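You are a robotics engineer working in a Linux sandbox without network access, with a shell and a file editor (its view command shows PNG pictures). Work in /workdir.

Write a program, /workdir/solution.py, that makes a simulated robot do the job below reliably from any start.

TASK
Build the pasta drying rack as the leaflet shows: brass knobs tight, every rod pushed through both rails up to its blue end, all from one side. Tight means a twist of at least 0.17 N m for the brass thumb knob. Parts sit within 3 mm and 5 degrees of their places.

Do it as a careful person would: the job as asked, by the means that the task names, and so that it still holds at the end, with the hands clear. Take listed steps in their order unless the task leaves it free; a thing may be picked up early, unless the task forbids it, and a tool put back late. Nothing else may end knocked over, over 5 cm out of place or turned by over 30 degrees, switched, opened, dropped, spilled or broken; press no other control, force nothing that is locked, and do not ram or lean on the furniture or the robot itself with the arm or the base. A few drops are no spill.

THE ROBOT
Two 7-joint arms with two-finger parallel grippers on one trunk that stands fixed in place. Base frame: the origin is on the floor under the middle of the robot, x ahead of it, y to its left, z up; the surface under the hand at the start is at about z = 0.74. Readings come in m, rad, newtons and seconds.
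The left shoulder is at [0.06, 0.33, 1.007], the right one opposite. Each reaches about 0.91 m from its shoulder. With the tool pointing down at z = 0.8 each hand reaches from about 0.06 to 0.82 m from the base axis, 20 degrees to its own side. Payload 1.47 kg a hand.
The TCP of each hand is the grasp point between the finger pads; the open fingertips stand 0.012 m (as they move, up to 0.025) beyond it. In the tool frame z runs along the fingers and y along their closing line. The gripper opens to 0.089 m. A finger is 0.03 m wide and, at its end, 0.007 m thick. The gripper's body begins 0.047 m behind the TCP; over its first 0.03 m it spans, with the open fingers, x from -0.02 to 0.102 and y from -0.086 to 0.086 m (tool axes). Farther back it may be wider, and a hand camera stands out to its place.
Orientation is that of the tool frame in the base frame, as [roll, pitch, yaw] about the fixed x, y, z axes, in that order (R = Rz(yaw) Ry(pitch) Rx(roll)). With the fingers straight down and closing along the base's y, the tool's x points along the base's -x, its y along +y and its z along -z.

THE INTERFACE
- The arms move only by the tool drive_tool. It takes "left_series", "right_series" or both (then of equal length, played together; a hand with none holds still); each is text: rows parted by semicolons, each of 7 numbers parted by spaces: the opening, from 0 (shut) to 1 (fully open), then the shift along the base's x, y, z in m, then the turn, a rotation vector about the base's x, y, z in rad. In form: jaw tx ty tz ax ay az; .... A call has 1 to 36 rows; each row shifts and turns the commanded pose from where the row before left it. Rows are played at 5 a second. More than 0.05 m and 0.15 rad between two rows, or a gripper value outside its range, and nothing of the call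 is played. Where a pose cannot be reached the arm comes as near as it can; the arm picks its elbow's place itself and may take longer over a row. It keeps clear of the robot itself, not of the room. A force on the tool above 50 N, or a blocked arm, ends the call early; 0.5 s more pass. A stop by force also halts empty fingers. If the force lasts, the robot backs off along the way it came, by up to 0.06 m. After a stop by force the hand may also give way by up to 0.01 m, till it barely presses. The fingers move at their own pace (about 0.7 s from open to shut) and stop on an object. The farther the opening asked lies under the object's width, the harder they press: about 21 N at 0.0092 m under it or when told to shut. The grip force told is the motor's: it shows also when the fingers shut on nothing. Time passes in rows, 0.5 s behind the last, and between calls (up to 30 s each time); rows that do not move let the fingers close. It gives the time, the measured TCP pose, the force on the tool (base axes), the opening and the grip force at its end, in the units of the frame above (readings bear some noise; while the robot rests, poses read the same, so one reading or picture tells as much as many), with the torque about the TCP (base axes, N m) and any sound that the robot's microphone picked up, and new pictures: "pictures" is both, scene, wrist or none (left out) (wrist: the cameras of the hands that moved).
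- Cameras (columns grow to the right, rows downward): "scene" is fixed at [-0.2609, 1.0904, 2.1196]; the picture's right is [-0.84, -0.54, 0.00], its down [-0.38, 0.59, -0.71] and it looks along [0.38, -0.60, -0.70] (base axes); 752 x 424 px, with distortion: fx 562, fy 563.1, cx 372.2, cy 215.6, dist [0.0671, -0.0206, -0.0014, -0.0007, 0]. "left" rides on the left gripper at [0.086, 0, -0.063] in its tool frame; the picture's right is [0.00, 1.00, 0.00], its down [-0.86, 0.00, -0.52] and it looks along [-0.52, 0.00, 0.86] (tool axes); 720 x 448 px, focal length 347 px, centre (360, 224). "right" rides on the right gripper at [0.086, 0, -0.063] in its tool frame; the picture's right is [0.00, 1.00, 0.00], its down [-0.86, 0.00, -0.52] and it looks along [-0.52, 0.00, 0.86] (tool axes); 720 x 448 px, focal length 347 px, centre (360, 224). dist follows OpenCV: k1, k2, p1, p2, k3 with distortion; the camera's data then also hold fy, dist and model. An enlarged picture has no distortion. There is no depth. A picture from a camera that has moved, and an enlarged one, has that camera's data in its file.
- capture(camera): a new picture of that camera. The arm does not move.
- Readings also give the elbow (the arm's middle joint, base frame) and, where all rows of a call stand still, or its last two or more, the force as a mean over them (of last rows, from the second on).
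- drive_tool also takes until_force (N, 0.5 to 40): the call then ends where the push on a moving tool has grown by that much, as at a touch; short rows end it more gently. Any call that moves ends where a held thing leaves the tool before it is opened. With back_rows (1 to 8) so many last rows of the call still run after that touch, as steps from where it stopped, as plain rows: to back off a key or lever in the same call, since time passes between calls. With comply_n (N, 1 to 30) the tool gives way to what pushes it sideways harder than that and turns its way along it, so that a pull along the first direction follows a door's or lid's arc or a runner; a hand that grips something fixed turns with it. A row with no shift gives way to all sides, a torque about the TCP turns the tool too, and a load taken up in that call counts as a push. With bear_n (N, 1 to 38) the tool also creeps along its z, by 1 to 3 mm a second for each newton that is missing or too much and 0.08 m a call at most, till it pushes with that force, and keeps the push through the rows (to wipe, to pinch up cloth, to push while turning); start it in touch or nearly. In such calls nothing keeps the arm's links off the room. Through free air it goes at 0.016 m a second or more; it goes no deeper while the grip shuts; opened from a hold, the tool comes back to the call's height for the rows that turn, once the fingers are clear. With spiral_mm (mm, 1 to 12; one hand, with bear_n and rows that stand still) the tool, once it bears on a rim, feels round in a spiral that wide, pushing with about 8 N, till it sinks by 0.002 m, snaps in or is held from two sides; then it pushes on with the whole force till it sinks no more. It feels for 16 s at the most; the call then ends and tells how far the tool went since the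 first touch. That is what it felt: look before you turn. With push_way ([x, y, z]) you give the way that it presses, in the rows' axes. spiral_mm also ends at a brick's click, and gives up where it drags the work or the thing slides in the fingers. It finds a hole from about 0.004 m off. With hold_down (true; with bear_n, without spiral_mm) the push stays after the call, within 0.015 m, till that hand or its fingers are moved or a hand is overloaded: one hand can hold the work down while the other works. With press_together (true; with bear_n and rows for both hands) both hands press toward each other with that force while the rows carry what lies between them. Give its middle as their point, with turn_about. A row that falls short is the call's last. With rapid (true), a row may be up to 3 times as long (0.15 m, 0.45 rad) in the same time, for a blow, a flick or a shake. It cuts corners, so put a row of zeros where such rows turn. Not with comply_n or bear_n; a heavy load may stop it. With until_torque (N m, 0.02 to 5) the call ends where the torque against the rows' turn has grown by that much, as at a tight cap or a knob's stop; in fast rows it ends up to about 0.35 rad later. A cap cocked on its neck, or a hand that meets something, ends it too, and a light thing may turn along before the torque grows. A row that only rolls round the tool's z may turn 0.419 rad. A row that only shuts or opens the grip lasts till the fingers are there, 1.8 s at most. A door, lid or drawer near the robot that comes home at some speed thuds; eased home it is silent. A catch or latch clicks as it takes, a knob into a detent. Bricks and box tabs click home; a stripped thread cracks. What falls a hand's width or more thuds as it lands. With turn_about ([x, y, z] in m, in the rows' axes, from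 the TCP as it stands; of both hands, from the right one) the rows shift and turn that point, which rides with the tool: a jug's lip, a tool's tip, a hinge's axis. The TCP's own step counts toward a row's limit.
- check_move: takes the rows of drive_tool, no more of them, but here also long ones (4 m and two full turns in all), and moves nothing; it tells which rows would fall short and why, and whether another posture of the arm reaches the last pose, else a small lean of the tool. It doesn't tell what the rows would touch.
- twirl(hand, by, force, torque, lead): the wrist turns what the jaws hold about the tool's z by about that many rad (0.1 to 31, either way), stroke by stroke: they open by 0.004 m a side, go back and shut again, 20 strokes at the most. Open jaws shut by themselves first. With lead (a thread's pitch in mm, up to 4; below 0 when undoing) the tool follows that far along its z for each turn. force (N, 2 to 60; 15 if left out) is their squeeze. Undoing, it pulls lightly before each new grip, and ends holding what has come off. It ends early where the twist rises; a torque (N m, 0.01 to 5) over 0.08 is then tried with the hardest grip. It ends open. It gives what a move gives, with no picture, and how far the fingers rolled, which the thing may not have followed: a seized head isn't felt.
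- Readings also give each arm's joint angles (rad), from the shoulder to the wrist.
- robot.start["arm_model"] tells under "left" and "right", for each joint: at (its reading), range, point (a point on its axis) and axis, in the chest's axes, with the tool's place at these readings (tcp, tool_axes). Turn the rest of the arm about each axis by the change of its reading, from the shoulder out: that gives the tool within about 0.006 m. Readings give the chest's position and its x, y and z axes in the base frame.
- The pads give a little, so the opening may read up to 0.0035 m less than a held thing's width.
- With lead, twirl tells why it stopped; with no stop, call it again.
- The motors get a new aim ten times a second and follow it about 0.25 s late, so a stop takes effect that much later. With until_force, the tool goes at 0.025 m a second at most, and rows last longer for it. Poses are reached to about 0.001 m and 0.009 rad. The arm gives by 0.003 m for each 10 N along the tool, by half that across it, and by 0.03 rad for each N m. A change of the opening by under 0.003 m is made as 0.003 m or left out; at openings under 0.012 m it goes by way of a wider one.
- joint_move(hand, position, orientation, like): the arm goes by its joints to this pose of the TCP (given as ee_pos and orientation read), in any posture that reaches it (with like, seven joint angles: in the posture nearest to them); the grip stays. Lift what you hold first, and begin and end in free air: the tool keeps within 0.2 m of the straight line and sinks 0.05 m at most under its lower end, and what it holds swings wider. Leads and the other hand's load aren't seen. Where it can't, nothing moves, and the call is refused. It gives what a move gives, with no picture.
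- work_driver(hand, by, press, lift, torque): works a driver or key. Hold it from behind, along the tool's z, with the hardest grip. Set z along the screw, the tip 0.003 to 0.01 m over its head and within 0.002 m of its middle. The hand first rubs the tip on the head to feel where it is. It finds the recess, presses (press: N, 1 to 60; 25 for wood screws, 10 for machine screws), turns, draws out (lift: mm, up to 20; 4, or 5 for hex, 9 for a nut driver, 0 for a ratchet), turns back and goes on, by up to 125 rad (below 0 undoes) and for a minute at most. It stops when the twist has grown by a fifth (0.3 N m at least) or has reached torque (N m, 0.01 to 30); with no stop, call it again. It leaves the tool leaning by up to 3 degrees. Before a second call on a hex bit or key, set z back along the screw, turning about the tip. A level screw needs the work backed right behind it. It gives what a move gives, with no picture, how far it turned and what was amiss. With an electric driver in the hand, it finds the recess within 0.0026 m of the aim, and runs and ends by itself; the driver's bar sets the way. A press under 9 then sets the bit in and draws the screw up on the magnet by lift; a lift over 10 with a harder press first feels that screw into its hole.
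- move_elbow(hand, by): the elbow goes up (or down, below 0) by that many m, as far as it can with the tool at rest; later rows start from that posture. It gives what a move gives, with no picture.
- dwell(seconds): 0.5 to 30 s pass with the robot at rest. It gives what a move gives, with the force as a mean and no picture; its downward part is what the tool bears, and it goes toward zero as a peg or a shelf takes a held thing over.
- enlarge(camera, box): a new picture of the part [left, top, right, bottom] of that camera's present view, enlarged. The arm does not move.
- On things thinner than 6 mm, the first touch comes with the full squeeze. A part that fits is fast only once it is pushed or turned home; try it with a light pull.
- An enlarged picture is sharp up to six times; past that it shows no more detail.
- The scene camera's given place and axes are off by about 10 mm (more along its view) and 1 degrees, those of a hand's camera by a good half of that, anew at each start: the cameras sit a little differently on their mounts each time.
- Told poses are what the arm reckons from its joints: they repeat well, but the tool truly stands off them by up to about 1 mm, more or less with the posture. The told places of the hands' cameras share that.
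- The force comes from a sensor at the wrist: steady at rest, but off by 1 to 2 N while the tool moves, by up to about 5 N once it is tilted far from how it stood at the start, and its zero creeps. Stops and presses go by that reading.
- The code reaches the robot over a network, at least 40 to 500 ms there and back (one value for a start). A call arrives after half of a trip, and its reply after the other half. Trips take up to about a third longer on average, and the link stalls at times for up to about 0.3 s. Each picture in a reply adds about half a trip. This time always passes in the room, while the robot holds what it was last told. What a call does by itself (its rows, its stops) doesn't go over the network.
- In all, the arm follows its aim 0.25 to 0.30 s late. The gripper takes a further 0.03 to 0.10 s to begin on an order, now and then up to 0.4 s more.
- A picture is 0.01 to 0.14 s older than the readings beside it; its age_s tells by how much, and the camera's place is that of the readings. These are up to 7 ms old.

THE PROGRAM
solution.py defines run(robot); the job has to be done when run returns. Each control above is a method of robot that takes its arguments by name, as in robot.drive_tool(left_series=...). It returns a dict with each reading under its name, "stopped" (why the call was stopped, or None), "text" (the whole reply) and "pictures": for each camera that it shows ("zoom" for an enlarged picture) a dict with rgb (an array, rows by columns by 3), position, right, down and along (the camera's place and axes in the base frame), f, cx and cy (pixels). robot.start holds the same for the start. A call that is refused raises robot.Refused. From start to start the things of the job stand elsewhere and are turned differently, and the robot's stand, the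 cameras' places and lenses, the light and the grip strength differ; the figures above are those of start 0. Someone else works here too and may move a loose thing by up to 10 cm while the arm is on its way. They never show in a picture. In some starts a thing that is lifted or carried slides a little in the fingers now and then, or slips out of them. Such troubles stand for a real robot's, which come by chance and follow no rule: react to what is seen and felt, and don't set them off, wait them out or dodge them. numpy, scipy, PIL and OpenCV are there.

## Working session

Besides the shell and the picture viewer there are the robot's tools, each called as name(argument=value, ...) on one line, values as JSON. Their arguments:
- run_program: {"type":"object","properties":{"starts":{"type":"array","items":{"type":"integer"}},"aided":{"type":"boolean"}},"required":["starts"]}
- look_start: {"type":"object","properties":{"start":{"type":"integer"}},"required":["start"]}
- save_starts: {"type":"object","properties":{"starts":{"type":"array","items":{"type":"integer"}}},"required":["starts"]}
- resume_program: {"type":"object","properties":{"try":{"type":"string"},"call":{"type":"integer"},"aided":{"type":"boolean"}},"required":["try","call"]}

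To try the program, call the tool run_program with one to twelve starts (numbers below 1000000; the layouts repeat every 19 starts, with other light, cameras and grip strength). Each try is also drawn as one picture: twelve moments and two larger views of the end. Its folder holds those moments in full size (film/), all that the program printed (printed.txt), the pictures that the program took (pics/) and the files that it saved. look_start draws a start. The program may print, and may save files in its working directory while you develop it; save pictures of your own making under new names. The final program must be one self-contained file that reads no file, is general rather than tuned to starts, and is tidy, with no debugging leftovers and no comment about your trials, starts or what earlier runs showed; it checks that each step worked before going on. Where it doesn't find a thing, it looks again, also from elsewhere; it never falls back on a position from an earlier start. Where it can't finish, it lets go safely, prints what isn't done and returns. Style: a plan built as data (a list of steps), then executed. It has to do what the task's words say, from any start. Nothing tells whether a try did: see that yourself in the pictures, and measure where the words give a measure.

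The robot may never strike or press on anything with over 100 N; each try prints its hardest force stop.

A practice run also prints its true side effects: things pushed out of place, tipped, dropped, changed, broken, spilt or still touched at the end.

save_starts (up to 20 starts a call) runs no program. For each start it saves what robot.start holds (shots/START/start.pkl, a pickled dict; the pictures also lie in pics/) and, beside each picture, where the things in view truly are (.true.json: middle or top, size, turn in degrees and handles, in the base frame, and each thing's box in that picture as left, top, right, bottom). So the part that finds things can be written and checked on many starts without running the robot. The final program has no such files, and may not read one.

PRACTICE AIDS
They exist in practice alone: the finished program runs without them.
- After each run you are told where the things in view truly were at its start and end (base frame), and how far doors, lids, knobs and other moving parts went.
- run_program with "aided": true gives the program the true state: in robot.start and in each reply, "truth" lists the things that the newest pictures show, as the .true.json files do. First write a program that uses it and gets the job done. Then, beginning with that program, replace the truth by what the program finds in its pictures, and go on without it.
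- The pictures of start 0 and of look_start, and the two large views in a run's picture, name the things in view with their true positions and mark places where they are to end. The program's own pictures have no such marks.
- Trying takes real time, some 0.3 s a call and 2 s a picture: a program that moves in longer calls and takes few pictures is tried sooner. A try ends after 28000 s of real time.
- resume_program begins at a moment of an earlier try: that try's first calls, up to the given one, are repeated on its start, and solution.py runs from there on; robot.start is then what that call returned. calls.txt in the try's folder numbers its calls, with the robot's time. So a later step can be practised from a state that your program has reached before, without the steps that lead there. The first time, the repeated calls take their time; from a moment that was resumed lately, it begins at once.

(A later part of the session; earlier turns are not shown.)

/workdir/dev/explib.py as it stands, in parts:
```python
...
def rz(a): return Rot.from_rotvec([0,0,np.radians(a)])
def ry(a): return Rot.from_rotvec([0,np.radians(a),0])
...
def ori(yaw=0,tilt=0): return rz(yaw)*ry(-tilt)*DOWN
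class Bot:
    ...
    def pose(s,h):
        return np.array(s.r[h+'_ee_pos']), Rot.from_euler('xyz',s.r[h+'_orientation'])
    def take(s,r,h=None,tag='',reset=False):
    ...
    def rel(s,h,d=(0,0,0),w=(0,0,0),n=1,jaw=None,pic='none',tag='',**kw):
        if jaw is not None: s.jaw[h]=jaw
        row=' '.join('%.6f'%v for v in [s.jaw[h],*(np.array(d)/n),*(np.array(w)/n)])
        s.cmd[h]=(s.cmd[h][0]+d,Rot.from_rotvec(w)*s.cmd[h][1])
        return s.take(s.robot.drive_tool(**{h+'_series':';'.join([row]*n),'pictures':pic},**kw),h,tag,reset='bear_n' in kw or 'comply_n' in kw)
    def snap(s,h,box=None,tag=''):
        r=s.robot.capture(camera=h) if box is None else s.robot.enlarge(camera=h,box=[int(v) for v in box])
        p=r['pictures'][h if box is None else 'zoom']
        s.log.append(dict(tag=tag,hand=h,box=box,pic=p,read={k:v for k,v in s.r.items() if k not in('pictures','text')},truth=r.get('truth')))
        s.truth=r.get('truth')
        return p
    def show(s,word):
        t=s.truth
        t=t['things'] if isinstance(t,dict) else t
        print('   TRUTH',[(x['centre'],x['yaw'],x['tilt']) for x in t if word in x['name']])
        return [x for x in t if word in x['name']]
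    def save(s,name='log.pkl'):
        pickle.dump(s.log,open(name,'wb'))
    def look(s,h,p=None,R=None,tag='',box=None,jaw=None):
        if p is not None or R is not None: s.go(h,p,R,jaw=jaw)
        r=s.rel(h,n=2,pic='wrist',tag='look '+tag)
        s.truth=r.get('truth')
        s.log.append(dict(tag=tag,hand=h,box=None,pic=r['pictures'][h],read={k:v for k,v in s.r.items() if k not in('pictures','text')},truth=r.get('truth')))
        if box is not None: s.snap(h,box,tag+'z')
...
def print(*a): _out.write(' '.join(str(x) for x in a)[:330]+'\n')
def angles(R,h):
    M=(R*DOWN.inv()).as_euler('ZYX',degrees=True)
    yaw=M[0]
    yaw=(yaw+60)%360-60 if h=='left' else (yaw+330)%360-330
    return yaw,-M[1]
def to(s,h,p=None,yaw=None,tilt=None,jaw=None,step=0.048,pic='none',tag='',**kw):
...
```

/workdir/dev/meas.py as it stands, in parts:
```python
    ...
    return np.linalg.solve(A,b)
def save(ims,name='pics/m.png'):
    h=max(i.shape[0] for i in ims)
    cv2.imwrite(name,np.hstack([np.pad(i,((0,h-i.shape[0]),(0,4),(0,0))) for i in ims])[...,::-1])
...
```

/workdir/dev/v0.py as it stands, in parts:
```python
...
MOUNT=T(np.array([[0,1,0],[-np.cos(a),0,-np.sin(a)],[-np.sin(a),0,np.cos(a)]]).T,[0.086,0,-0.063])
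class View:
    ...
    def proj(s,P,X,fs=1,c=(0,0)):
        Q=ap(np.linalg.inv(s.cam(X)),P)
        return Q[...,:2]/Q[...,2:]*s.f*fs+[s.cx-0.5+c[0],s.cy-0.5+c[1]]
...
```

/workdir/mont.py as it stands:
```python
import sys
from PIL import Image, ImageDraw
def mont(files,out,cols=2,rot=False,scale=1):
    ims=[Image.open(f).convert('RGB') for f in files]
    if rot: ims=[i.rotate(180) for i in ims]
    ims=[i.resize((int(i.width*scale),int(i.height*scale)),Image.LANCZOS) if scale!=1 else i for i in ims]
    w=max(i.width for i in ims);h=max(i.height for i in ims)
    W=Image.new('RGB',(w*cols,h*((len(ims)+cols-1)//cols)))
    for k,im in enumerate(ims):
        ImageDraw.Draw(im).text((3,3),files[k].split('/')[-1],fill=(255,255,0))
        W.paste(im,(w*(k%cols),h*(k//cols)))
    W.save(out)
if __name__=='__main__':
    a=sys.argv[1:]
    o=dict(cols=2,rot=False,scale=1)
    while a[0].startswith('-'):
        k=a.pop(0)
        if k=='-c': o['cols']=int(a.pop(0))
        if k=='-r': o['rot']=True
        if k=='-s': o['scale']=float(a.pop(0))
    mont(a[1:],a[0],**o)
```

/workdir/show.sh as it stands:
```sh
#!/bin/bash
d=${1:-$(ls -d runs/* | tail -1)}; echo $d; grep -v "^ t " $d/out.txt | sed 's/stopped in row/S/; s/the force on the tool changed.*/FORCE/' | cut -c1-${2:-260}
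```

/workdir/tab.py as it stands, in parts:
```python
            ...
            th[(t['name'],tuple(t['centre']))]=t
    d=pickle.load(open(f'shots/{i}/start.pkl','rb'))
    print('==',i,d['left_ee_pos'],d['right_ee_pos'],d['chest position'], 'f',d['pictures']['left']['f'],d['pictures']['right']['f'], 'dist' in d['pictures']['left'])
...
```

```bash
cd /workdir && python3 -c "
import pickle
d=pickle.load(open('shots/0/start.pkl','rb'))
print(d.keys())
for h in ('left','right'):
    m=d['arm_model'][h]
    print(h, m)
" | cut -c1-1800; tail -12 runs/010_start0/calls.txt | cut -c1-250; cat runs/009_start0/printed.txt | tail -5 | cut -c1-300; ./show.sh runs/009_start0 | tail -12
```

```text
dict_keys(['stopped', 'text', 'time', 'left_ee_pos', 'left_orientation', 'left_contact_force', 'left_wrist_torque', 'left_finger_gap', 'left_grip_force', 'left_joint angles', 'left_elbow', 'right_ee_pos', 'right_orientation', 'right_contact_force', 'right_wrist_torque', 'right_finger_gap', 'right_grip_force', 'right_joint angles', 'right_elbow', 'chest position', 'chest axes', 'pictures', 'arm_model'])
left {'at': [0.88436, -0.29897, -0.59097, 2.13558, -0.17314, 1.26083, -2.77403], 'range': [[-3.05433, 3.05433], [-2.02458, 2.05949], [-3.05433, 3.05433], [-0.05236, 3.15905], [-3.05433, 3.05433], [-1.65806, 3.10669], [-3.05433, 3.05433]], 'point': [[0.06, 0.33, 0.0], [0.06, 0.33, 0.0], [0.0053, 0.3968, 0.28], [0.0543, 0.3831, 0.2928], [0.3853, 0.27, 0.2611], [0.3853, 0.27, 0.2611], [0.4562, 0.2427, 0.1641]], 'axis': [[0.0, 0.0, -1.0], [0.7735, 0.6338, 0.0], [0.1867, -0.2278, -0.9556], [0.3048, 0.9382, -0.1641], [-0.8888, 0.3421, 0.3049], [0.3592, 0.9333, -0.0001], [-0.0001, 0.0001, 1.0]], 'slides': [False, False, False, False, False, False, False], 'tcp': [0.4562, 0.2427, 0.0143], 'tool_axes':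 [[-1.0, -0.0002, -0.0001], [-0.0002, 1.0, -0.0001], [0.0001, -0.0001, -1.0]]}
right {'at': [1.06919, -0.51348, -0.40893, 2.11534, -0.19705, 1.50552, -2.4199], 'range': [[-3.05433, 3.05433], [-2.02458, 2.05949], [-3.05433, 3.05433], [-0.05236, 3.15905], [-3.05433, 3.05433], [-1.65806, 3.10669], [-3.05433, 3.05433]], 'point': [[0.06, -0.33, 0.0], [0.06, -0.33, 0.0], [-0.0092, -0.4562, 0.2552], [0.0293, -0.4294, 0.2789], [0.2997, -0.2119, 0.3322], [0.2997, -0.2119, 0.3322], [0.3567, -0.1617, 0.2352]], 'axis': [[0.0, 0.0, 1.0], [-0.8768, 0.4809, 0.0], [-0.2362, -0.4307, 0.871], [-0.6379, 0.7449, 0.1953], [0.7494, 0.6589, -0.0657], [-0.6603, 0.751, 0.0], [-0.0004, -0.0003, -1.0]], 'slides': [False, False, False, False, False, False, False], 'tcp': [0.3567, -0.1618, 0.0854], 'tool_axes': [[-1.0, 0.0004, 0.0004], [0.0004, 1.0, -0.0003], [-0.0004, -0.0003, -1.0]]}
101 165.8 s drive_tool
102 167.2 s drive_tool
103 169.4 s drive_tool
104 171.2 s drive_tool
105 172.0 s drive_tool
106 173.7 s drive_tool
107 173.8 s enlarge
108 176.2 s drive_tool
109 177.2 s drive_tool
110 177.3 s enlarge
111 225.2 s twirl
112 225.3 s enlarge
J  40.9 [0.3592, -0.059, 0.8688] [0.782, 0.192, 0.136, 2.108, -0.033, 0.843, 0.695] [0.1309, 0.25, 1.285]
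J  44.9 [0.4992, 0.3945, 1.0805] [0.372, -0.134, -0.478, 1.845, -0.061, 1.417, -0.105] [0.075, 0.3497, 1.304]
J  46.1 [0.4986, 0.3946, 0.9708] [0.349, -0.096, -0.482, 2.124, -0.049, 1.105, -0.108] [0.0852, 0.3471, 1.3029]
J  49.2 [0.3995, 0.1046, 0.9686] [0.663, -0.208, -0.072, 2.258, -0.019, 1.089, 0.356] [0.055, 0.3389, 1.3052]
J  50.4 [0.3997, 0.1058, 0.8684] [0.649, -0.063, -0.066, 2.419, -0.005, 0.785, 0.342] [0.0891, 0.3119, 1.3029]
J  54.6 [0.499, 0.3944, 1.08] [0.389, -0.131, -0.496, 1.84, -0.061, 1.422, -0.101] [0.0759, 0.3499, 1.3039]
J  55.8 [0.4989, 0.3944, 0.9703] [0.367, -0.093, -0.497, 2.122, -0.051, 1.107, -0.112] [0.086, 0.3471, 1.303]
J  60.7 [0.6077, -0.1205, 0.97] [0.845, 0.564, -0.145, 1.405, -0.169, 0.798, 0.583] [0.1989, 0.185, 1.2271]
J  62.7 [0.6073, -0.1211, 0.8699] [0.848, 0.675, -0.154, 1.522, -0.195, 0.576, 0.641] [0.2139, 0.168, 1.203]
elbow t 65.7 l [0.6074, -0.122, 1.0193] err [-0.5 -1.6  1.3] [ 0.  2. -4.] F [-0.2, 0.2, -0.3] T [-0.03, -0.03, 0.01] gap 0.0889 0.0 stop None
     ['left hand out of reach, approached as far as the arm can: row 1'] {}
J  65.7 [0.6074, -0.122, 1.0193] [0.833, 0.545, -0.127, 1.293, -0.166, 0.927, 0.562] [0.1969, 0.1892, 1.2309]
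```

```bash
cd /workdir && cat > dev/e6.py <<'EOF'
def rows(b,h,L,tag='',**kw):
    r=b.robot.drive_tool(**{h+'_series':';'.join(' '.join('%.5f'%v for v in l) for l in L),'pictures':'none'},**kw)
    for l in L: b.cmd[h]=(b.cmd[h][0]+np.array(l[1:4]),Rot.from_rotvec(l[4:7])*b.cmd[h][1]); b.jaw[h]=l[0]
    b.take(r,h,tag); print('   ',r[h+'_joint angles']); return r
def run(robot):
  b=Bot(robot)
  try:
    h='left'
    b.r=robot.drive_tool(left_series='0.4 0 0 0 0 0 0',pictures='none') 
  except SystemExit: pass
EOF
cat > dev/e6.py <<'EOF'
def rows(b,h,L,tag='',**kw):
    r=b.robot.drive_tool(**{h+'_series':';'.join(' '.join('%.5f'%v for v in l) for l in L),'pictures':'none'},**kw)
    for l in L: b.cmd[h]=(b.cmd[h][0]+np.array(l[1:4]),Rot.from_rotvec(l[4:7])*b.cmd[h][1]); b.jaw[h]=l[0]
    b.take(r,h,tag); print('   ',r[h+'_joint angles']); return r
def run(robot):
  b=Bot(robot)
  try:
    h='left'
    b.cmd[h]=(b.cmd[h][0],ori(angles(b.cmd[h][1],h)[0]))
    o=0.38
    rows(b,h,[[o,0,0,0,0,0,0.418]]*7,'wind')
    for k in range(9):
        r=rows(b,h,[[0,0,0,0,0,0,0]]+[[0,0,0,0,0,0,-0.418]]*10,'stroke',until_torque=0.1)
        if r['stopped']: break
        rows(b,h,[[o,0,0,0,0,0,0],[o,0,0,-0.00066,0,0,0]]+[[o,0,0,0,0,0,0.418]]*10,'back')
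        if k%2==0: b.snap(h,[260,200,460,400]);b.show('knob')
    b.snap(h,[260,200,460,400]);b.show('knob')
    r=b.take(robot.twirl(hand=h,by=6,force=20,torque=0.25,lead=1.0),h,'twirl');print(r['text'].split('chest')[-1])
    b.snap(h,[260,200,460,400]);b.show('knob')
  except SystemExit: pass
  b.save()
EOF
cat dev/explib.py dev/e6.py > solution.py
```

```text
(no output)
```

resume_program(try="010_start0", call=111, aided=true)

```text
start 0: the program ran to its end; ended at 288 s after 20 calls; force stops 0; side effects: none; picture: runs/011_start0/film.png
truly, at the start (base frame, m): pasta rack base middle [0.504, -0.007, 0.754], turned -104.0 degrees; rack leg middle [0.408, 0.395, 0.836], turned -90.0 degrees; rack leg middle [0.468, 0.395, 0.836], turned -90.0 degrees; rack leg middle [0.528, 0.395, 0.836], turned -90.0 degrees; rack leg middle [0.588, 0.395, 0.836], turned -90.0 degrees; rack rail middle [0.487, 0.182, 0.753], turned -87.0 degrees; rack rail middle [0.532, 0.248, 0.753], turned -87.0 degrees; drying rod middle [0.344, -0.287, 0.759], turned 180.0 degrees; drying rod middle [0.386, -0.287, 0.759], turned 180.0 degrees; drying rod middle [0.426, -0.287, 0.759], turned 0.0 degrees; drying rod middle [0.47, -0.287, 0.759], turned 180.0 degrees; drying rod middle [0.51, -0.287, 0.759], turned 0.0 degrees; drying rod middle [0.554, -0.287, 0.759], turned 180.0 degrees; drying rod middle [0.596, -0.287, 0.759], turned 180.0 degrees; brass thumb knob middle [0.416, 0.459, 0.747], turned -19.0 degrees; brass thumb knob middle [0.348, 0.365, 0.747], turned -41.0 degrees
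truly, at the end (base frame, m): pasta rack base middle [0.504, -0.007, 0.754], turned -104.0 degrees; rack leg middle [0.608, -0.121, 0.84], turned -104.0 degrees; rack leg middle [0.649, 0.045, 0.84], turned -104.0 degrees; rack leg middle [0.359, -0.058, 0.84], turned -104.0 degrees; rack leg middle [0.4, 0.107, 0.84], turned -106.0 degrees; rack rail middle [0.484, -0.09, 0.906], turned -104.0 degrees; rack rail middle [0.525, 0.076, 0.906], turned -104.0 degrees; drying rod middle [0.344, -0.287, 0.759], turned 180.0 degrees; drying rod middle [0.386, -0.287, 0.759], turned 180.0 degrees; drying rod middle [0.426, -0.287, 0.759], turned 0.0 degrees; drying rod middle [0.47, -0.287, 0.759], turned 180.0 degrees; drying rod middle [0.51, -0.287, 0.759], turned 0.0 degrees; drying rod middle [0.554, -0.287, 0.759], turned 180.0 degrees; drying rod middle [0.596, -0.287, 0.759], turned 180.0 degrees; brass thumb knob middle [0.416, 0.459, 0.747], turned -19.0 degrees; brass thumb knob middle [0.4, 0.107, 0.926], turned 2.0 degrees
```

```bash
cd /workdir && ./show.sh runs/011_start0 330
```

```text
runs/011_start0
wind t 227.3 l [0.4005, 0.1062, 0.95] err [0.  0.  0.3] [15. -2.  2.] F [0.2, 0.0, 0.0] T [0.0, 0.03, -0.02] gap 0.0351 0.2 stop None
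    [0.063, -0.208, 0.499, 2.285, 0.099, 1.049, 2.351]
stroke t 231.5 l [0.4003, 0.1067, 0.9496] err [-0.2  0.5 -0.1] [-6. 11.  1.] F [0.3, -0.1, 0.1] T [0.02, 0.01, 0.0] gap 0.0239 20.7 stop None
    [0.466, -0.185, 0.105, 2.288, 0.035, 1.042, -1.784]
back t 235.5 l [0.4002, 0.1063, 0.9492] err [-0.3  0.1  0.2] [11. -1. -3.] F [0.3, -0.5, -0.4] T [0.08, 0.04, -0.02] gap 0.0341 0.1 stop None
    [0.065, -0.209, 0.496, 2.288, 0.103, 1.044, 2.342]
   TRUTH [([0.416, 0.459, 0.747], -19.0, 0), ([0.4, 0.107, 0.929], 135.0, 0)]
stroke t 239.8 l [0.4001, 0.1063, 0.9488] err [-0.4  0.1 -0.2] [-8.  9.  2.] F [0.5, 0.1, 0.0] T [0.02, 0.06, -0.01] gap 0.0231 21.1 stop None
    [0.466, -0.185, 0.103, 2.292, 0.037, 1.037, -1.782]
back t 242.9 l [0.3998, 0.1063, 0.9487] err [-0.7  0.1  0.3] [12. -2.  1.] F [0.0, -0.1, 0.0] T [0.01, 0.0, -0.02] gap 0.0343 0.0 stop None
    [0.07, -0.209, 0.492, 2.292, 0.103, 1.042, 2.346]
stroke t 247.5 l [0.4005, 0.1069, 0.9487] err [0.  0.7 0.3] [-9. 11.  2.] F [0.2, -0.1, -0.3] T [0.01, 0.0, -0.01] gap 0.0237 20.6 stop None
    [0.469, -0.185, 0.101, 2.292, 0.037, 1.038, -1.784]
back t 251.5 l [0.4001, 0.1066, 0.9486] err [-0.4  0.4  0.9] [12. -0. -1.] F [0.3, 0.1, -0.1] T [-0.01, 0.04, -0.02] gap 0.0335 0.1 stop None
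    [0.07, -0.208, 0.49, 2.29, 0.101, 1.044, 2.346]
   TRUTH [([0.416, 0.459, 0.747], -19.0, 0), ([0.4, 0.107, 0.928], 19.0, 0)]
stroke t 255.3 l [0.4003, 0.1065, 0.9475] err [-0.2  0.3 -0.2] [-6. 11. -1.] F [-0.3, 0.1, -0.1] T [0.07, 0.02, 0.01] gap 0.0239 21.0 stop None
    [0.466, -0.18, 0.105, 2.292, 0.035, 1.037, -1.784]
back t 258.5 l [0.4006, 0.1062, 0.9471] err [0.1 0.  0. ] [14.  0. -0.] F [0.1, 0.4, 0.0] T [-0.06, 0.0, -0.02] gap 0.0341 0.1 stop None
    [0.072, -0.201, 0.492, 2.286, 0.096, 1.044, 2.353]
stroke t 262.4 l [0.4007, 0.1066, 0.947] err [ 0.2  0.4 -0.1] [-8.  9. -3.] F [0.0, 0.1, -0.4] T [-0.01, 0.0, -0.01] gap 0.0229 20.8 stop None
    [0.469, -0.182, 0.099, 2.293, 0.035, 1.033, -1.787]
back t 265.6 l [0.4004, 0.1059, 0.9467] err [-0.1 -0.3  0.3] [12. -2.  4.] F [0.1, -0.1, 0.3] T [0.0, 0.0, -0.01] gap 0.0341 0.0 stop None
    [0.073, -0.206, 0.489, 2.293, 0.099, 1.035, 2.354]
   TRUTH [([0.416, 0.459, 0.747], -19.0, 0), ([0.4, 0.107, 0.927], -99.0, 0)]
stroke t 270.7 l [0.4005, 0.107, 0.946] err [ 0.   0.8 -0.4] [-6. 11. -1.] F [0.7, 0.1, 0.1] T [0.0, -0.03, 0.02] gap 0.0237 20.5 stop None
    [0.468, -0.182, 0.103, 2.295, 0.033, 1.031, -1.785]
back t 274.6 l [0.3996, 0.1069, 0.9455] err [-0.9  0.7 -0.2] [13. -0.  2.] F [0.3, 0.2, 0.0] T [-0.03, 0.03, -0.02] gap 0.0335 0.1 stop None
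    [0.073, -0.204, 0.489, 2.297, 0.099, 1.035, 2.349]
stroke t 276.1 l [0.3999, 0.1067, 0.9454] err [-0.6  0.5 -0.3] [    8.    12. -2530.] F [-0.6, -0.5, 0.0] T [-0.06, 0.01, -0.24] gap 0.0229 21.6 stop S 4 (left hand): the torque grew by the amount asked; the commanded pose is now the measured one
    [0.119, -0.202, 0.447, 2.3, 0.089, 1.028, 1.929]
   TRUTH [([0.416, 0.459, 0.747], -19.0, 0), ([0.4, 0.106, 0.926], 8.0, 0)]
twirl t 287.5 l [0.4001, 0.1067, 0.9453] err [ 0.2  0.  -0.1] [  -4.    1. -190.] F [0.2, 0.0, -0.1] T [0.0, 0.01, -0.01] gap 0.0351 0.1 stop the twist at the wrist rose to the torque asked for
     ['fingers rolled: 0.017', 'strokes: 2', 'stopped: the twist at the wrist rose to the torque asked for'] {'fingers rolled': 0.017, 'strokes': 2}
 axes: [[1.0, 0.0, 0.0], [0.0, 1.0, 0.0], [0.0, 0.0, 1.0]]
fingers rolled: 0.017
strokes: 2
stopped: the twist at the wrist rose to the torque asked for
   TRUTH [([0.416, 0.459, 0.747], -19.0, 0), ([0.4, 0.107, 0.926], 2.0, 0)]
```

```bash
cd /workdir && python3 -c "
import pickle
L=pickle.load(open('runs/004_start0/log.pkl','rb'))
print([(i,e['tag'],e['hand']) for i,e in enumerate(L)])
from PIL import Image
k=[i for i,e in enumerate(L) if e['hand']=='right']
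for i in k: Image.fromarray(L[i]['pic']['rgb']).save(f'pics/r{i}.png')
print(k)
"; python3 mont.py -c 4 -s 0.55 pics/m2.png $(for i in 0 1 2 3 4 5 6 7 8 9 10 11 12 13 14 15 16 17 18; do echo shots/$i/pics/000_right.png; done)
```

```text
[(0, 'cal', 'left'), (1, 'cal', 'left'), (2, 'cal', 'left'), (3, 'cal', 'left'), (4, 'cal', 'left'), (5, 'cal', 'left'), (6, 'leg', 'left'), (7, 'legz', 'left'), (8, 'leg', 'left'), (9, 'legz', 'left'), (10, 'knob', 'left'), (11, 'knobz', 'left'), (12, 'knob', 'left'), (13, 'knobz', 'left'), (14, 'rail', 'left'), (15, 'railz', 'left'), (16, 'rail', 'left'), (17, 'railz', 'left'), (18, 'rod', 'right'), (19, 'rodz', 'right'), (20, 'rodz', 'right'), (21, 'pregrip', 'left'), (22, 'grip', 'left'), (23, 'held', 'left'), (24, 'heldz', 'left'), (25, 'heldside', 'right'), (26, 'heldsidez', 'right')]
[18, 19, 20, 25, 26]
```

View /workdir/pics/m2.png

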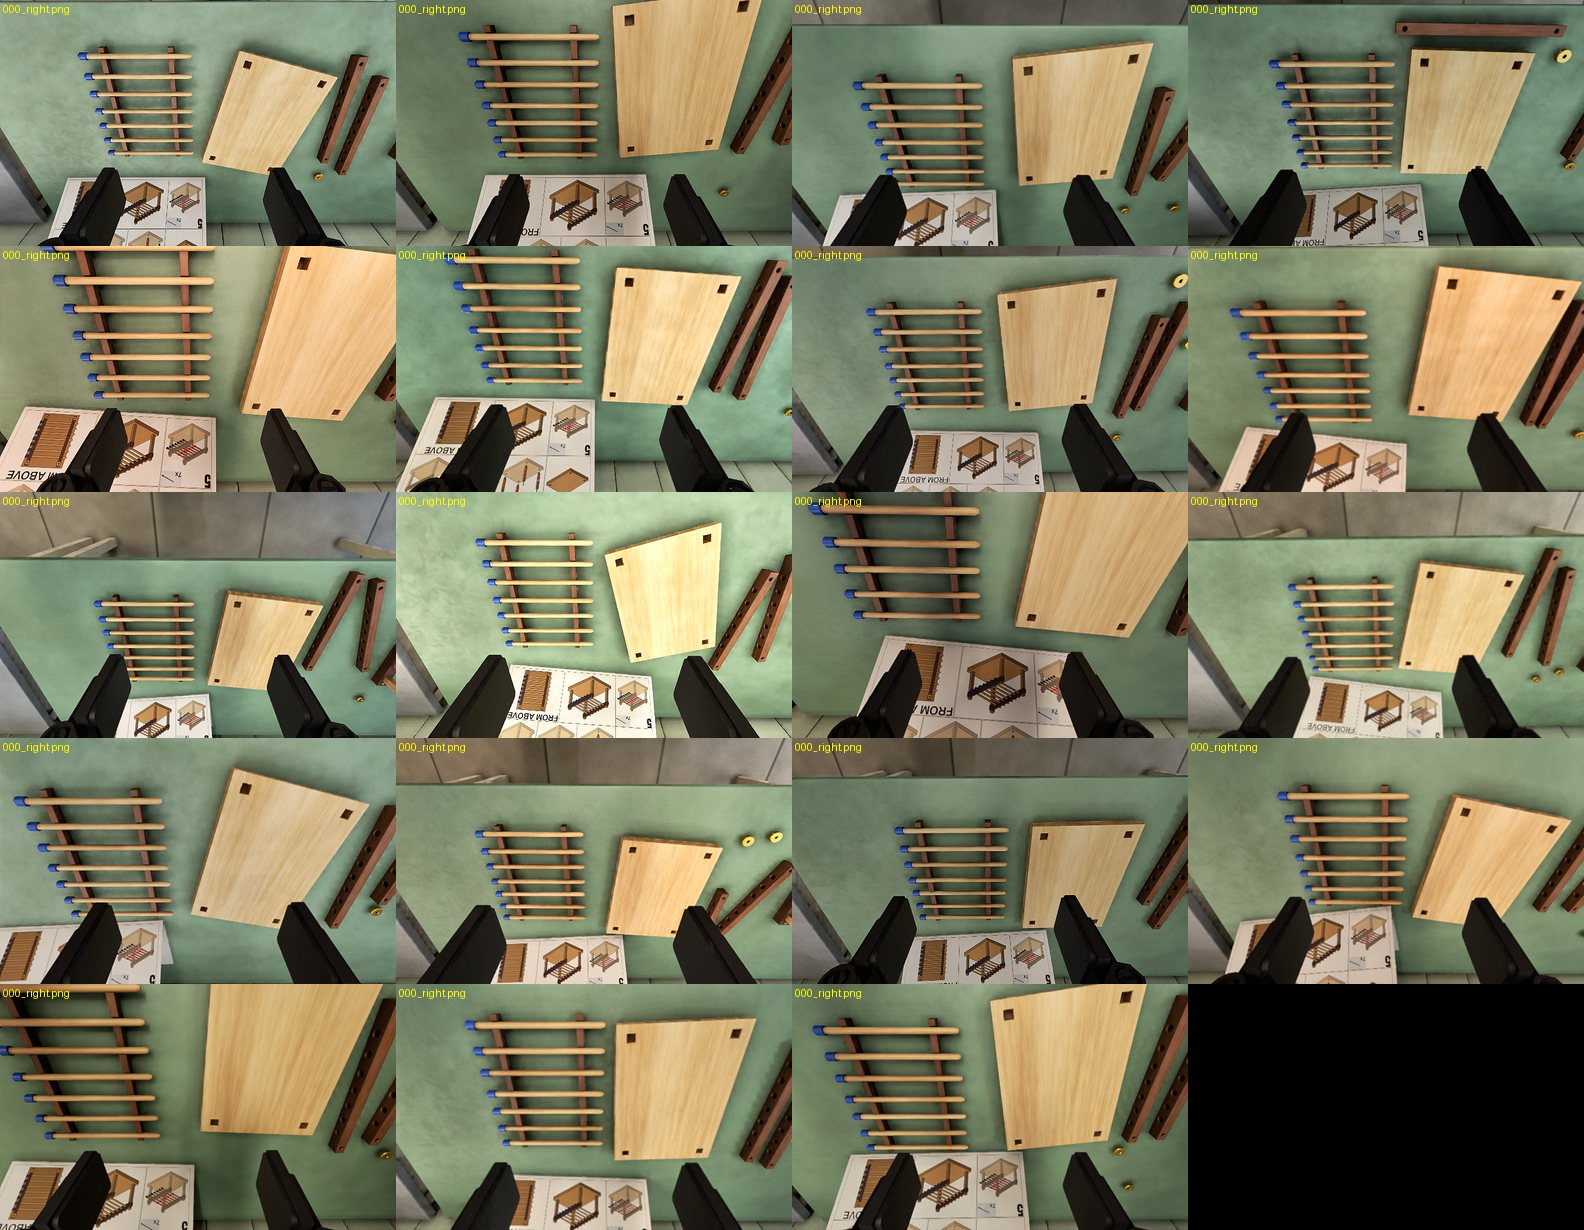

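```bash
cd /workdir && python3 mont.py -c 2 -s 1.05 pics/m2.png shots/12/pics/000_scene.png shots/15/pics/000_scene.png shots/2/pics/000_scene.png shots/18/pics/000_scene.png pics/r18.png pics/r19.png; python3 -c "
import json
print(json.load(open('shots/12/pics/000_right.true.json')))" | cut -c1-900
```

```text
{'time_s': 0.0, 'things': [{'name': 'pasta rack base', 'centre': [0.568, 0.008, 0.754], 'size': [0.22, 0.3, 0.028], 'yaw': -103.0, 'tilt': 0, 'foot_top_z': [0.74, 0.768], 'box': [346, 53, 672, 347]}, {'name': 'rack leg', 'centre': [0.508, 0.395, 0.836], 'size': [0.018, 0.018, 0.18], 'yaw': -90.0, 'tilt': 0, 'foot_top_z': [0.746, 0.926]}, {'name': 'rack leg', 'centre': [0.568, 0.395, 0.836], 'size': [0.018, 0.018, 0.18], 'yaw': -90.0, 'tilt': 0, 'foot_top_z': [0.746, 0.926]}, {'name': 'rack leg', 'centre': [0.628, 0.395, 0.836], 'size': [0.018, 0.018, 0.18], 'yaw': -90.0, 'tilt': 0, 'foot_top_z': [0.746, 0.926]}, {'name': 'rack leg', 'centre': [0.688, 0.395, 0.836], 'size': [0.018, 0.018, 0.18], 'yaw': -90.0, 'tilt': 0, 'foot_top_z': [0.746, 0.926]}, {'name': 'rack rail', 'centre': [0.599, 0.206, 0.753], 'size': [0.018, 0.286, 0.026], 'yaw': -91.0, 'tilt': 0, 'foot_top_z': [0.74, 0.766], 
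```

View /workdir/pics/m2.png

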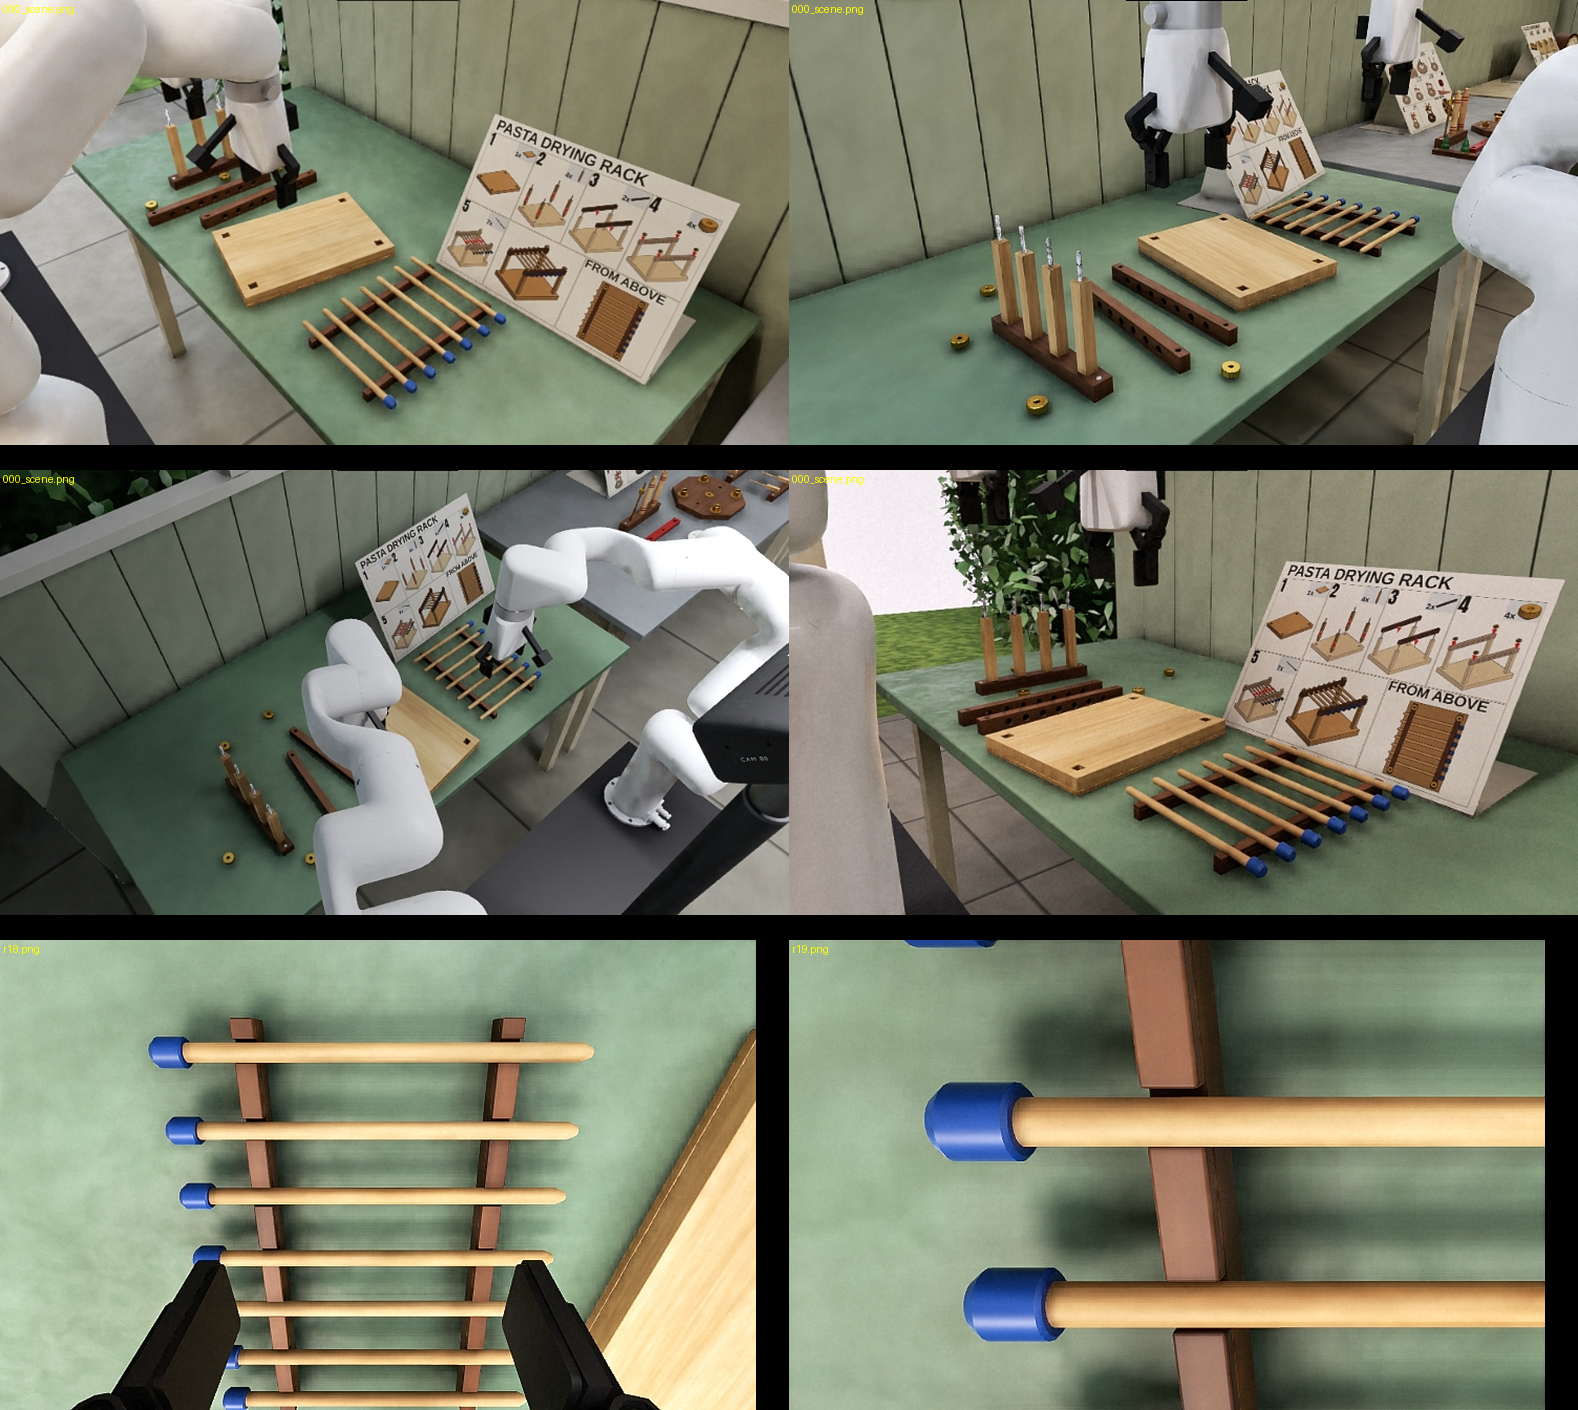

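```bash
cd /workdir && cat > dev/leaf.py <<'EOF'
import sys; sys.path.insert(0,'dev')
from v0 import *
import json
tiles=[]
for i in range(19):
    d=pickle.load(open(f'shots/{i}/start.pkl','rb'))
    v=View(dict(pic=d['pictures']['right'],hand='right',read=d),'cam')
    th=json.load(open(f'shots/{i}/pics/000_right.true.json'))['things']
    rods=[t['centre'] for t in th if 'rod' in t['name']]
    x0,y0=max(r[0] for r in rods),rods[0][1]
    gx,gy=np.meshgrid(x0+np.arange(130,-50,-1)*1e-3,y0+np.arange(330,-230,-1)*1e-3,indexing='ij')
    uv=v.proj(np.stack([gx,gy,np.full_like(gx,.74)],-1),MOUNT).astype('f4')
    im=cv2.remap(v.rgb,uv[...,0],uv[...,1],cv2.INTER_LINEAR).copy()
    for k in range(0,100,20): cv2.line(im,(0,130-k),(560,130-k),(255,0,0) if k==0 else (0,255,255),1) if k in(0,40,80) else 0
    cv2.putText(im,str(i),(5,20),0,.7,(255,255,0),2)
    tiles.append(im)
tiles+= [tiles[0]*0]*2
from PIL import Image
Image.fromarray(np.vstack([np.hstack(tiles[i:i+3]) for i in range(0,21,3)])).save('pics/m.png')
EOF
python3 dev/leaf.py
```

```text
(no output)
```

View /workdir/pics/m.png

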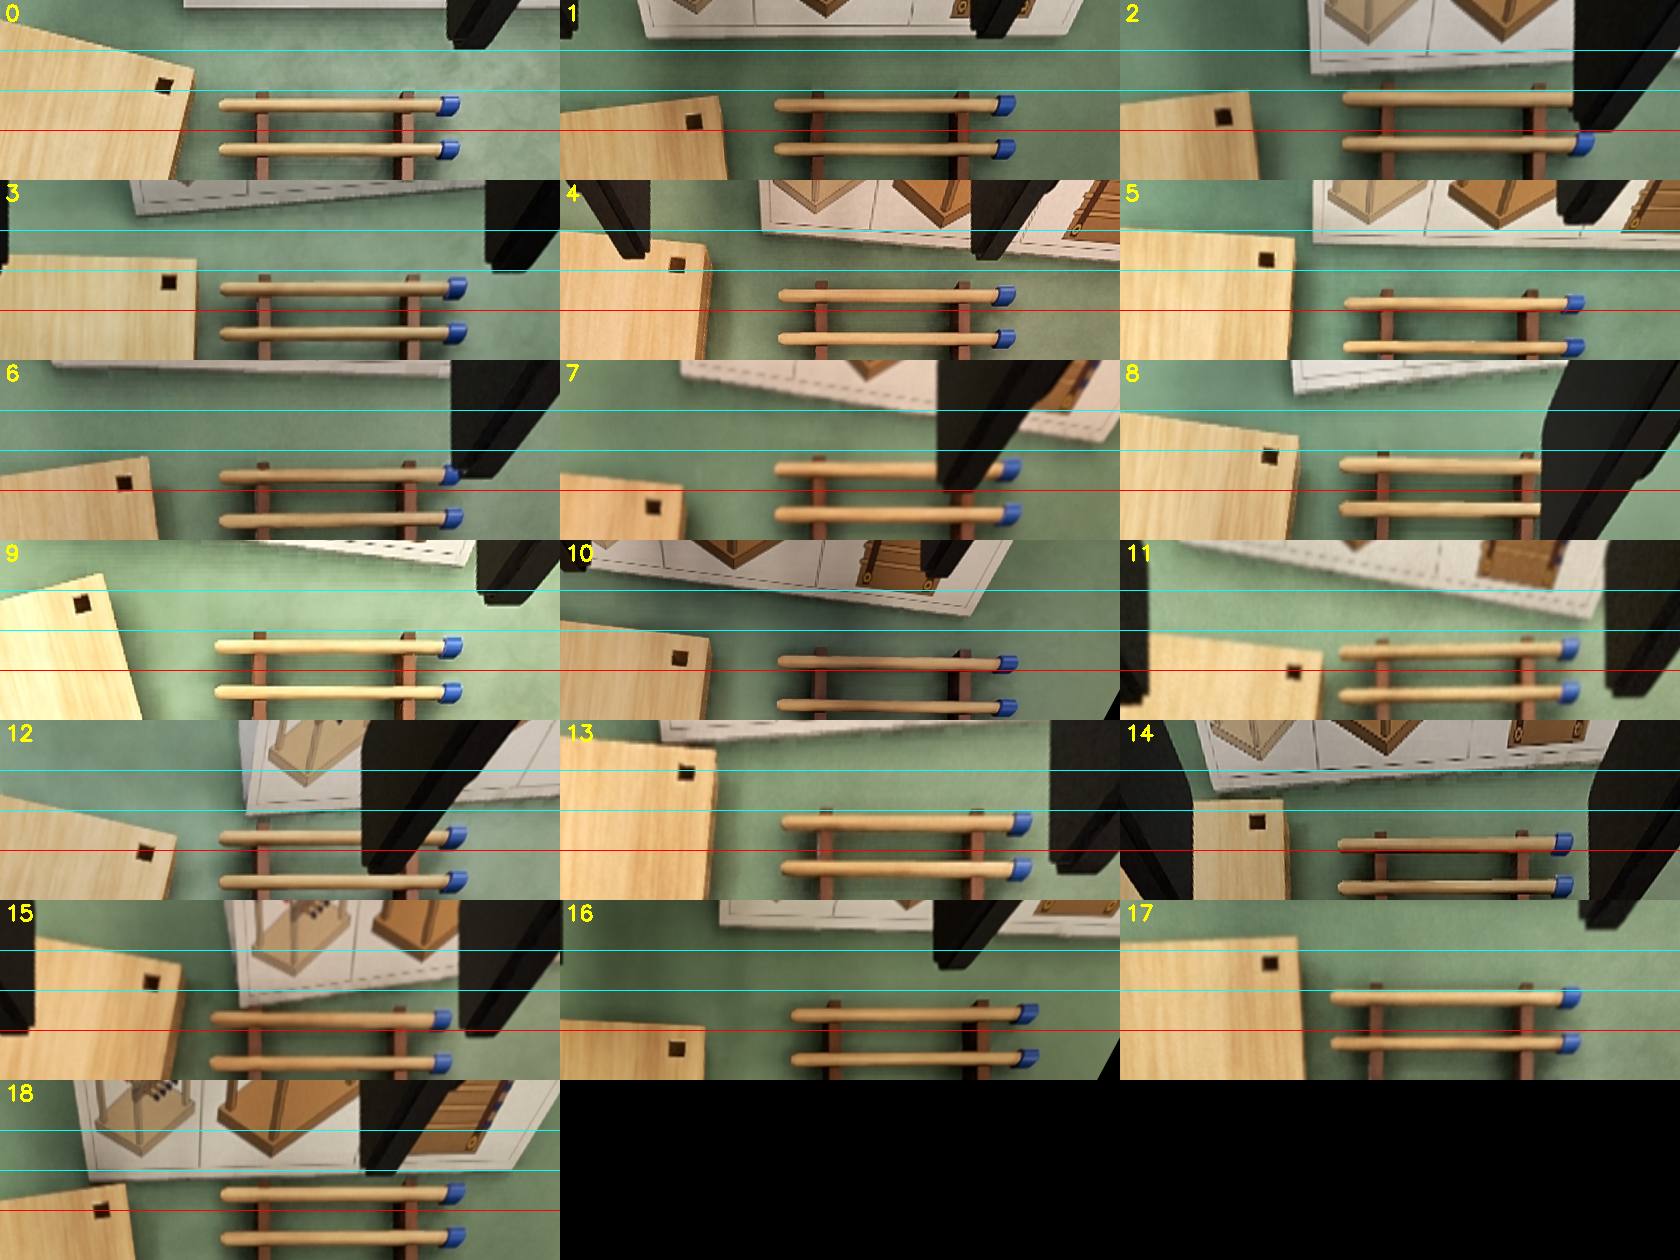

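```bash
cd /workdir && cat > dev/leaf2.py <<'EOF'
import numpy as np,pickle,cv2
def go(i,off,BL,BR,TL,TR):
    p=pickle.load(open(f'shots/{i}/start.pkl','rb'))['pictures']['scene']
    K=np.array([[p['f'],0,p['cx']],[0,p.get('fy',p['f']),p['cy']],[0,0,1]])
    R=np.array([p['right'],p['down'],p['along']]).T;o=np.array(p['position'])
    def ray(u):
        u=(np.array(u,float)-off)/1.05
        return R@np.r_[cv2.undistortPoints(u.reshape(1,1,2),K,np.array(p.get('dist',[0]*5),float)).ravel(),1]
    b=[o+ray(u)*(0.74-o[2])/ray(u)[2] for u in(BL,BR)]
    n=b[1]-b[0];w=np.linalg.norm(n);n/=w
    for q,u in zip(b,(TL,TR)):
        d=ray(u);t=o+d*((q-o)@n)/(d@n);print(i,'w',round(w,3),q.round(3),(t-q).round(3))
go(12,(0,0),(437,260),(643,385),(495,114),(740,204))
go(18,(789,470),(1225,720),(1474,815),(1283,562),(1564,580))
EOF
python3 dev/leaf2.py
```

```text
12 w 0.411 [ 0.719 -0.222  0.74 ] [0.138 0.01  0.257]
12 w 0.411 [ 0.75  -0.631  0.74 ] [0.129 0.01  0.27 ]
18 w 0.444 [ 0.716 -0.066  0.74 ] [ 0.133 -0.002  0.27 ]
18 w 0.444 [ 0.71 -0.51  0.74] [ 0.137 -0.002  0.272]
```

```bash
cd /workdir && cat > dev/e7.py <<'EOF'
def run(robot):
  b=Bot(robot)
  try:
    h='left'
    b.cmd[h]=(b.cmd[h][0],ori(angles(b.cmd[h][1],h)[0]))
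    b.to(h,b.cmd[h][0]+[0,0,0.08]); b.to(h,[0.4,0.35,1.05],180)
    h='right'
    c=np.array([0.5043,-0.0069,0.906]);yaw=-14.03
    R=ry(-15)*ori(-270,25)
    b.take(robot.joint_move(hand=h,position=[0.40,-0.38,1.0],orientation=list(R.as_euler('xyz')),like=[0.3,0,0,1.8,0,1.5,1.5]),h,'jm')
    b.cmd[h]=(np.array([0.40,-0.38,1.0]),R);print(b.r[h+'_joint angles'])
    for x,k in ((0.344,3),(0.596,2),(0.386,1)):
        cap=np.array([x,-0.3845,0.759])
        off=ry(-15).apply([0,-0.0245,0.0156])
        g=cap+off
        b.go(h,g+ry(-15).apply([0,0,0.12]),R,jaw=0.33)
        b.look(h,g+ry(-15).apply([0,0,0.05]),tag='pre')
        b.go(h,g,step=0.02,tag='at')
        b.rel(h,jaw=0,tag='grip')
        b.look(h,tag='rodgrip');b.show('rod')
        b.go(h,g+ry(-15).apply([0,0,0.03]),step=0.015,tag='lift')
        u=rz(yaw).apply([0,1,0])
        seat=c+rz(yaw).apply([0.032*k,-0.094,0])+rz(yaw).apply(off)
        R2=rz(yaw)*R
        b.go(h,[g[0]-0.02,g[1],0.921],tag='up')
        b.go(h,seat-u*0.222,R2)
        b.look(h,tag='hover',box=[280,328,440,448]);b.show('rod')
        print(b.r[h+'_joint angles'])
        for d in (0.04,0.14,0.03,0.017):
            r=b.rel(h,u*d,n=int(d/0.005),until_force=5,tag='in')
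            print('   to go',(seat-b.pose(h)[0])@u)
            if r['stopped']: break
        b.look(h,tag='seated');b.show('rod');b.show('base')
        b.rel(h,jaw=0.27,tag='open')
        b.rel(h,-u*0.04+[0,0,0.02],n=2)
        b.look(h,b.cmd[h][0]-u*0.08+[0,0,0.05],tag='after');b.show('rod')
  except SystemExit: pass
  b.save()
EOF
cat dev/explib.py dev/e7.py > solution.py
```

```text
(no output)
```

resume_program(try="010_start0", call=111, aided=true)

```text
start 0: the program ran to its end; ended at 322 s after 63 calls; force stops 0; side effects: none; picture: runs/012_start0/film.png
truly, at the start (base frame, m): pasta rack base middle [0.504, -0.007, 0.754], turned -104.0 degrees; rack leg middle [0.408, 0.395, 0.836], turned -90.0 degrees; rack leg middle [0.468, 0.395, 0.836], turned -90.0 degrees; rack leg middle [0.528, 0.395, 0.836], turned -90.0 degrees; rack leg middle [0.588, 0.395, 0.836], turned -90.0 degrees; rack rail middle [0.487, 0.182, 0.753], turned -87.0 degrees; rack rail middle [0.532, 0.248, 0.753], turned -87.0 degrees; drying rod middle [0.344, -0.287, 0.759], turned 180.0 degrees; drying rod middle [0.386, -0.287, 0.759], turned 180.0 degrees; drying rod middle [0.426, -0.287, 0.759], turned 0.0 degrees; drying rod middle [0.47, -0.287, 0.759], turned 180.0 degrees; drying rod middle [0.51, -0.287, 0.759], turned 0.0 degrees; drying rod middle [0.554, -0.287, 0.759], turned 180.0 degrees; drying rod middle [0.596, -0.287, 0.759], turned 180.0 degrees; brass thumb knob middle [0.416, 0.459, 0.747], turned -19.0 degrees; brass thumb knob middle [0.348, 0.365, 0.747], turned -41.0 degrees
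truly, at the end (base frame, m): pasta rack base middle [0.504, -0.007, 0.754], turned -104.0 degrees; rack leg middle [0.608, -0.12, 0.84], turned -104.0 degrees; rack leg middle [0.649, 0.045, 0.84], turned -104.0 degrees; rack leg middle [0.359, -0.058, 0.84], turned -104.0 degrees; rack leg middle [0.401, 0.107, 0.84], turned -106.0 degrees; rack rail middle [0.483, -0.088, 0.906], turned -104.0 degrees; rack rail middle [0.524, 0.076, 0.906], turned -104.0 degrees; drying rod middle [0.598, -0.026, 0.905], turned 166.0 degrees; drying rod middle [0.536, -0.01, 0.905], turned 166.0 degrees; drying rod middle [0.426, -0.287, 0.759], turned 0.0 degrees; drying rod middle [0.47, -0.287, 0.759], turned 180.0 degrees; drying rod middle [0.51, -0.287, 0.759], turned 0.0 degrees; drying rod middle [0.554, -0.287, 0.759], turned 180.0 degrees; drying rod middle [0.566, -0.02, 0.905], turned 166.0 degrees; brass thumb knob middle [0.416, 0.459, 0.747], turned -19.0 degrees; brass thumb knob middle [0.401, 0.107, 0.93], turned 15.0 degrees
```

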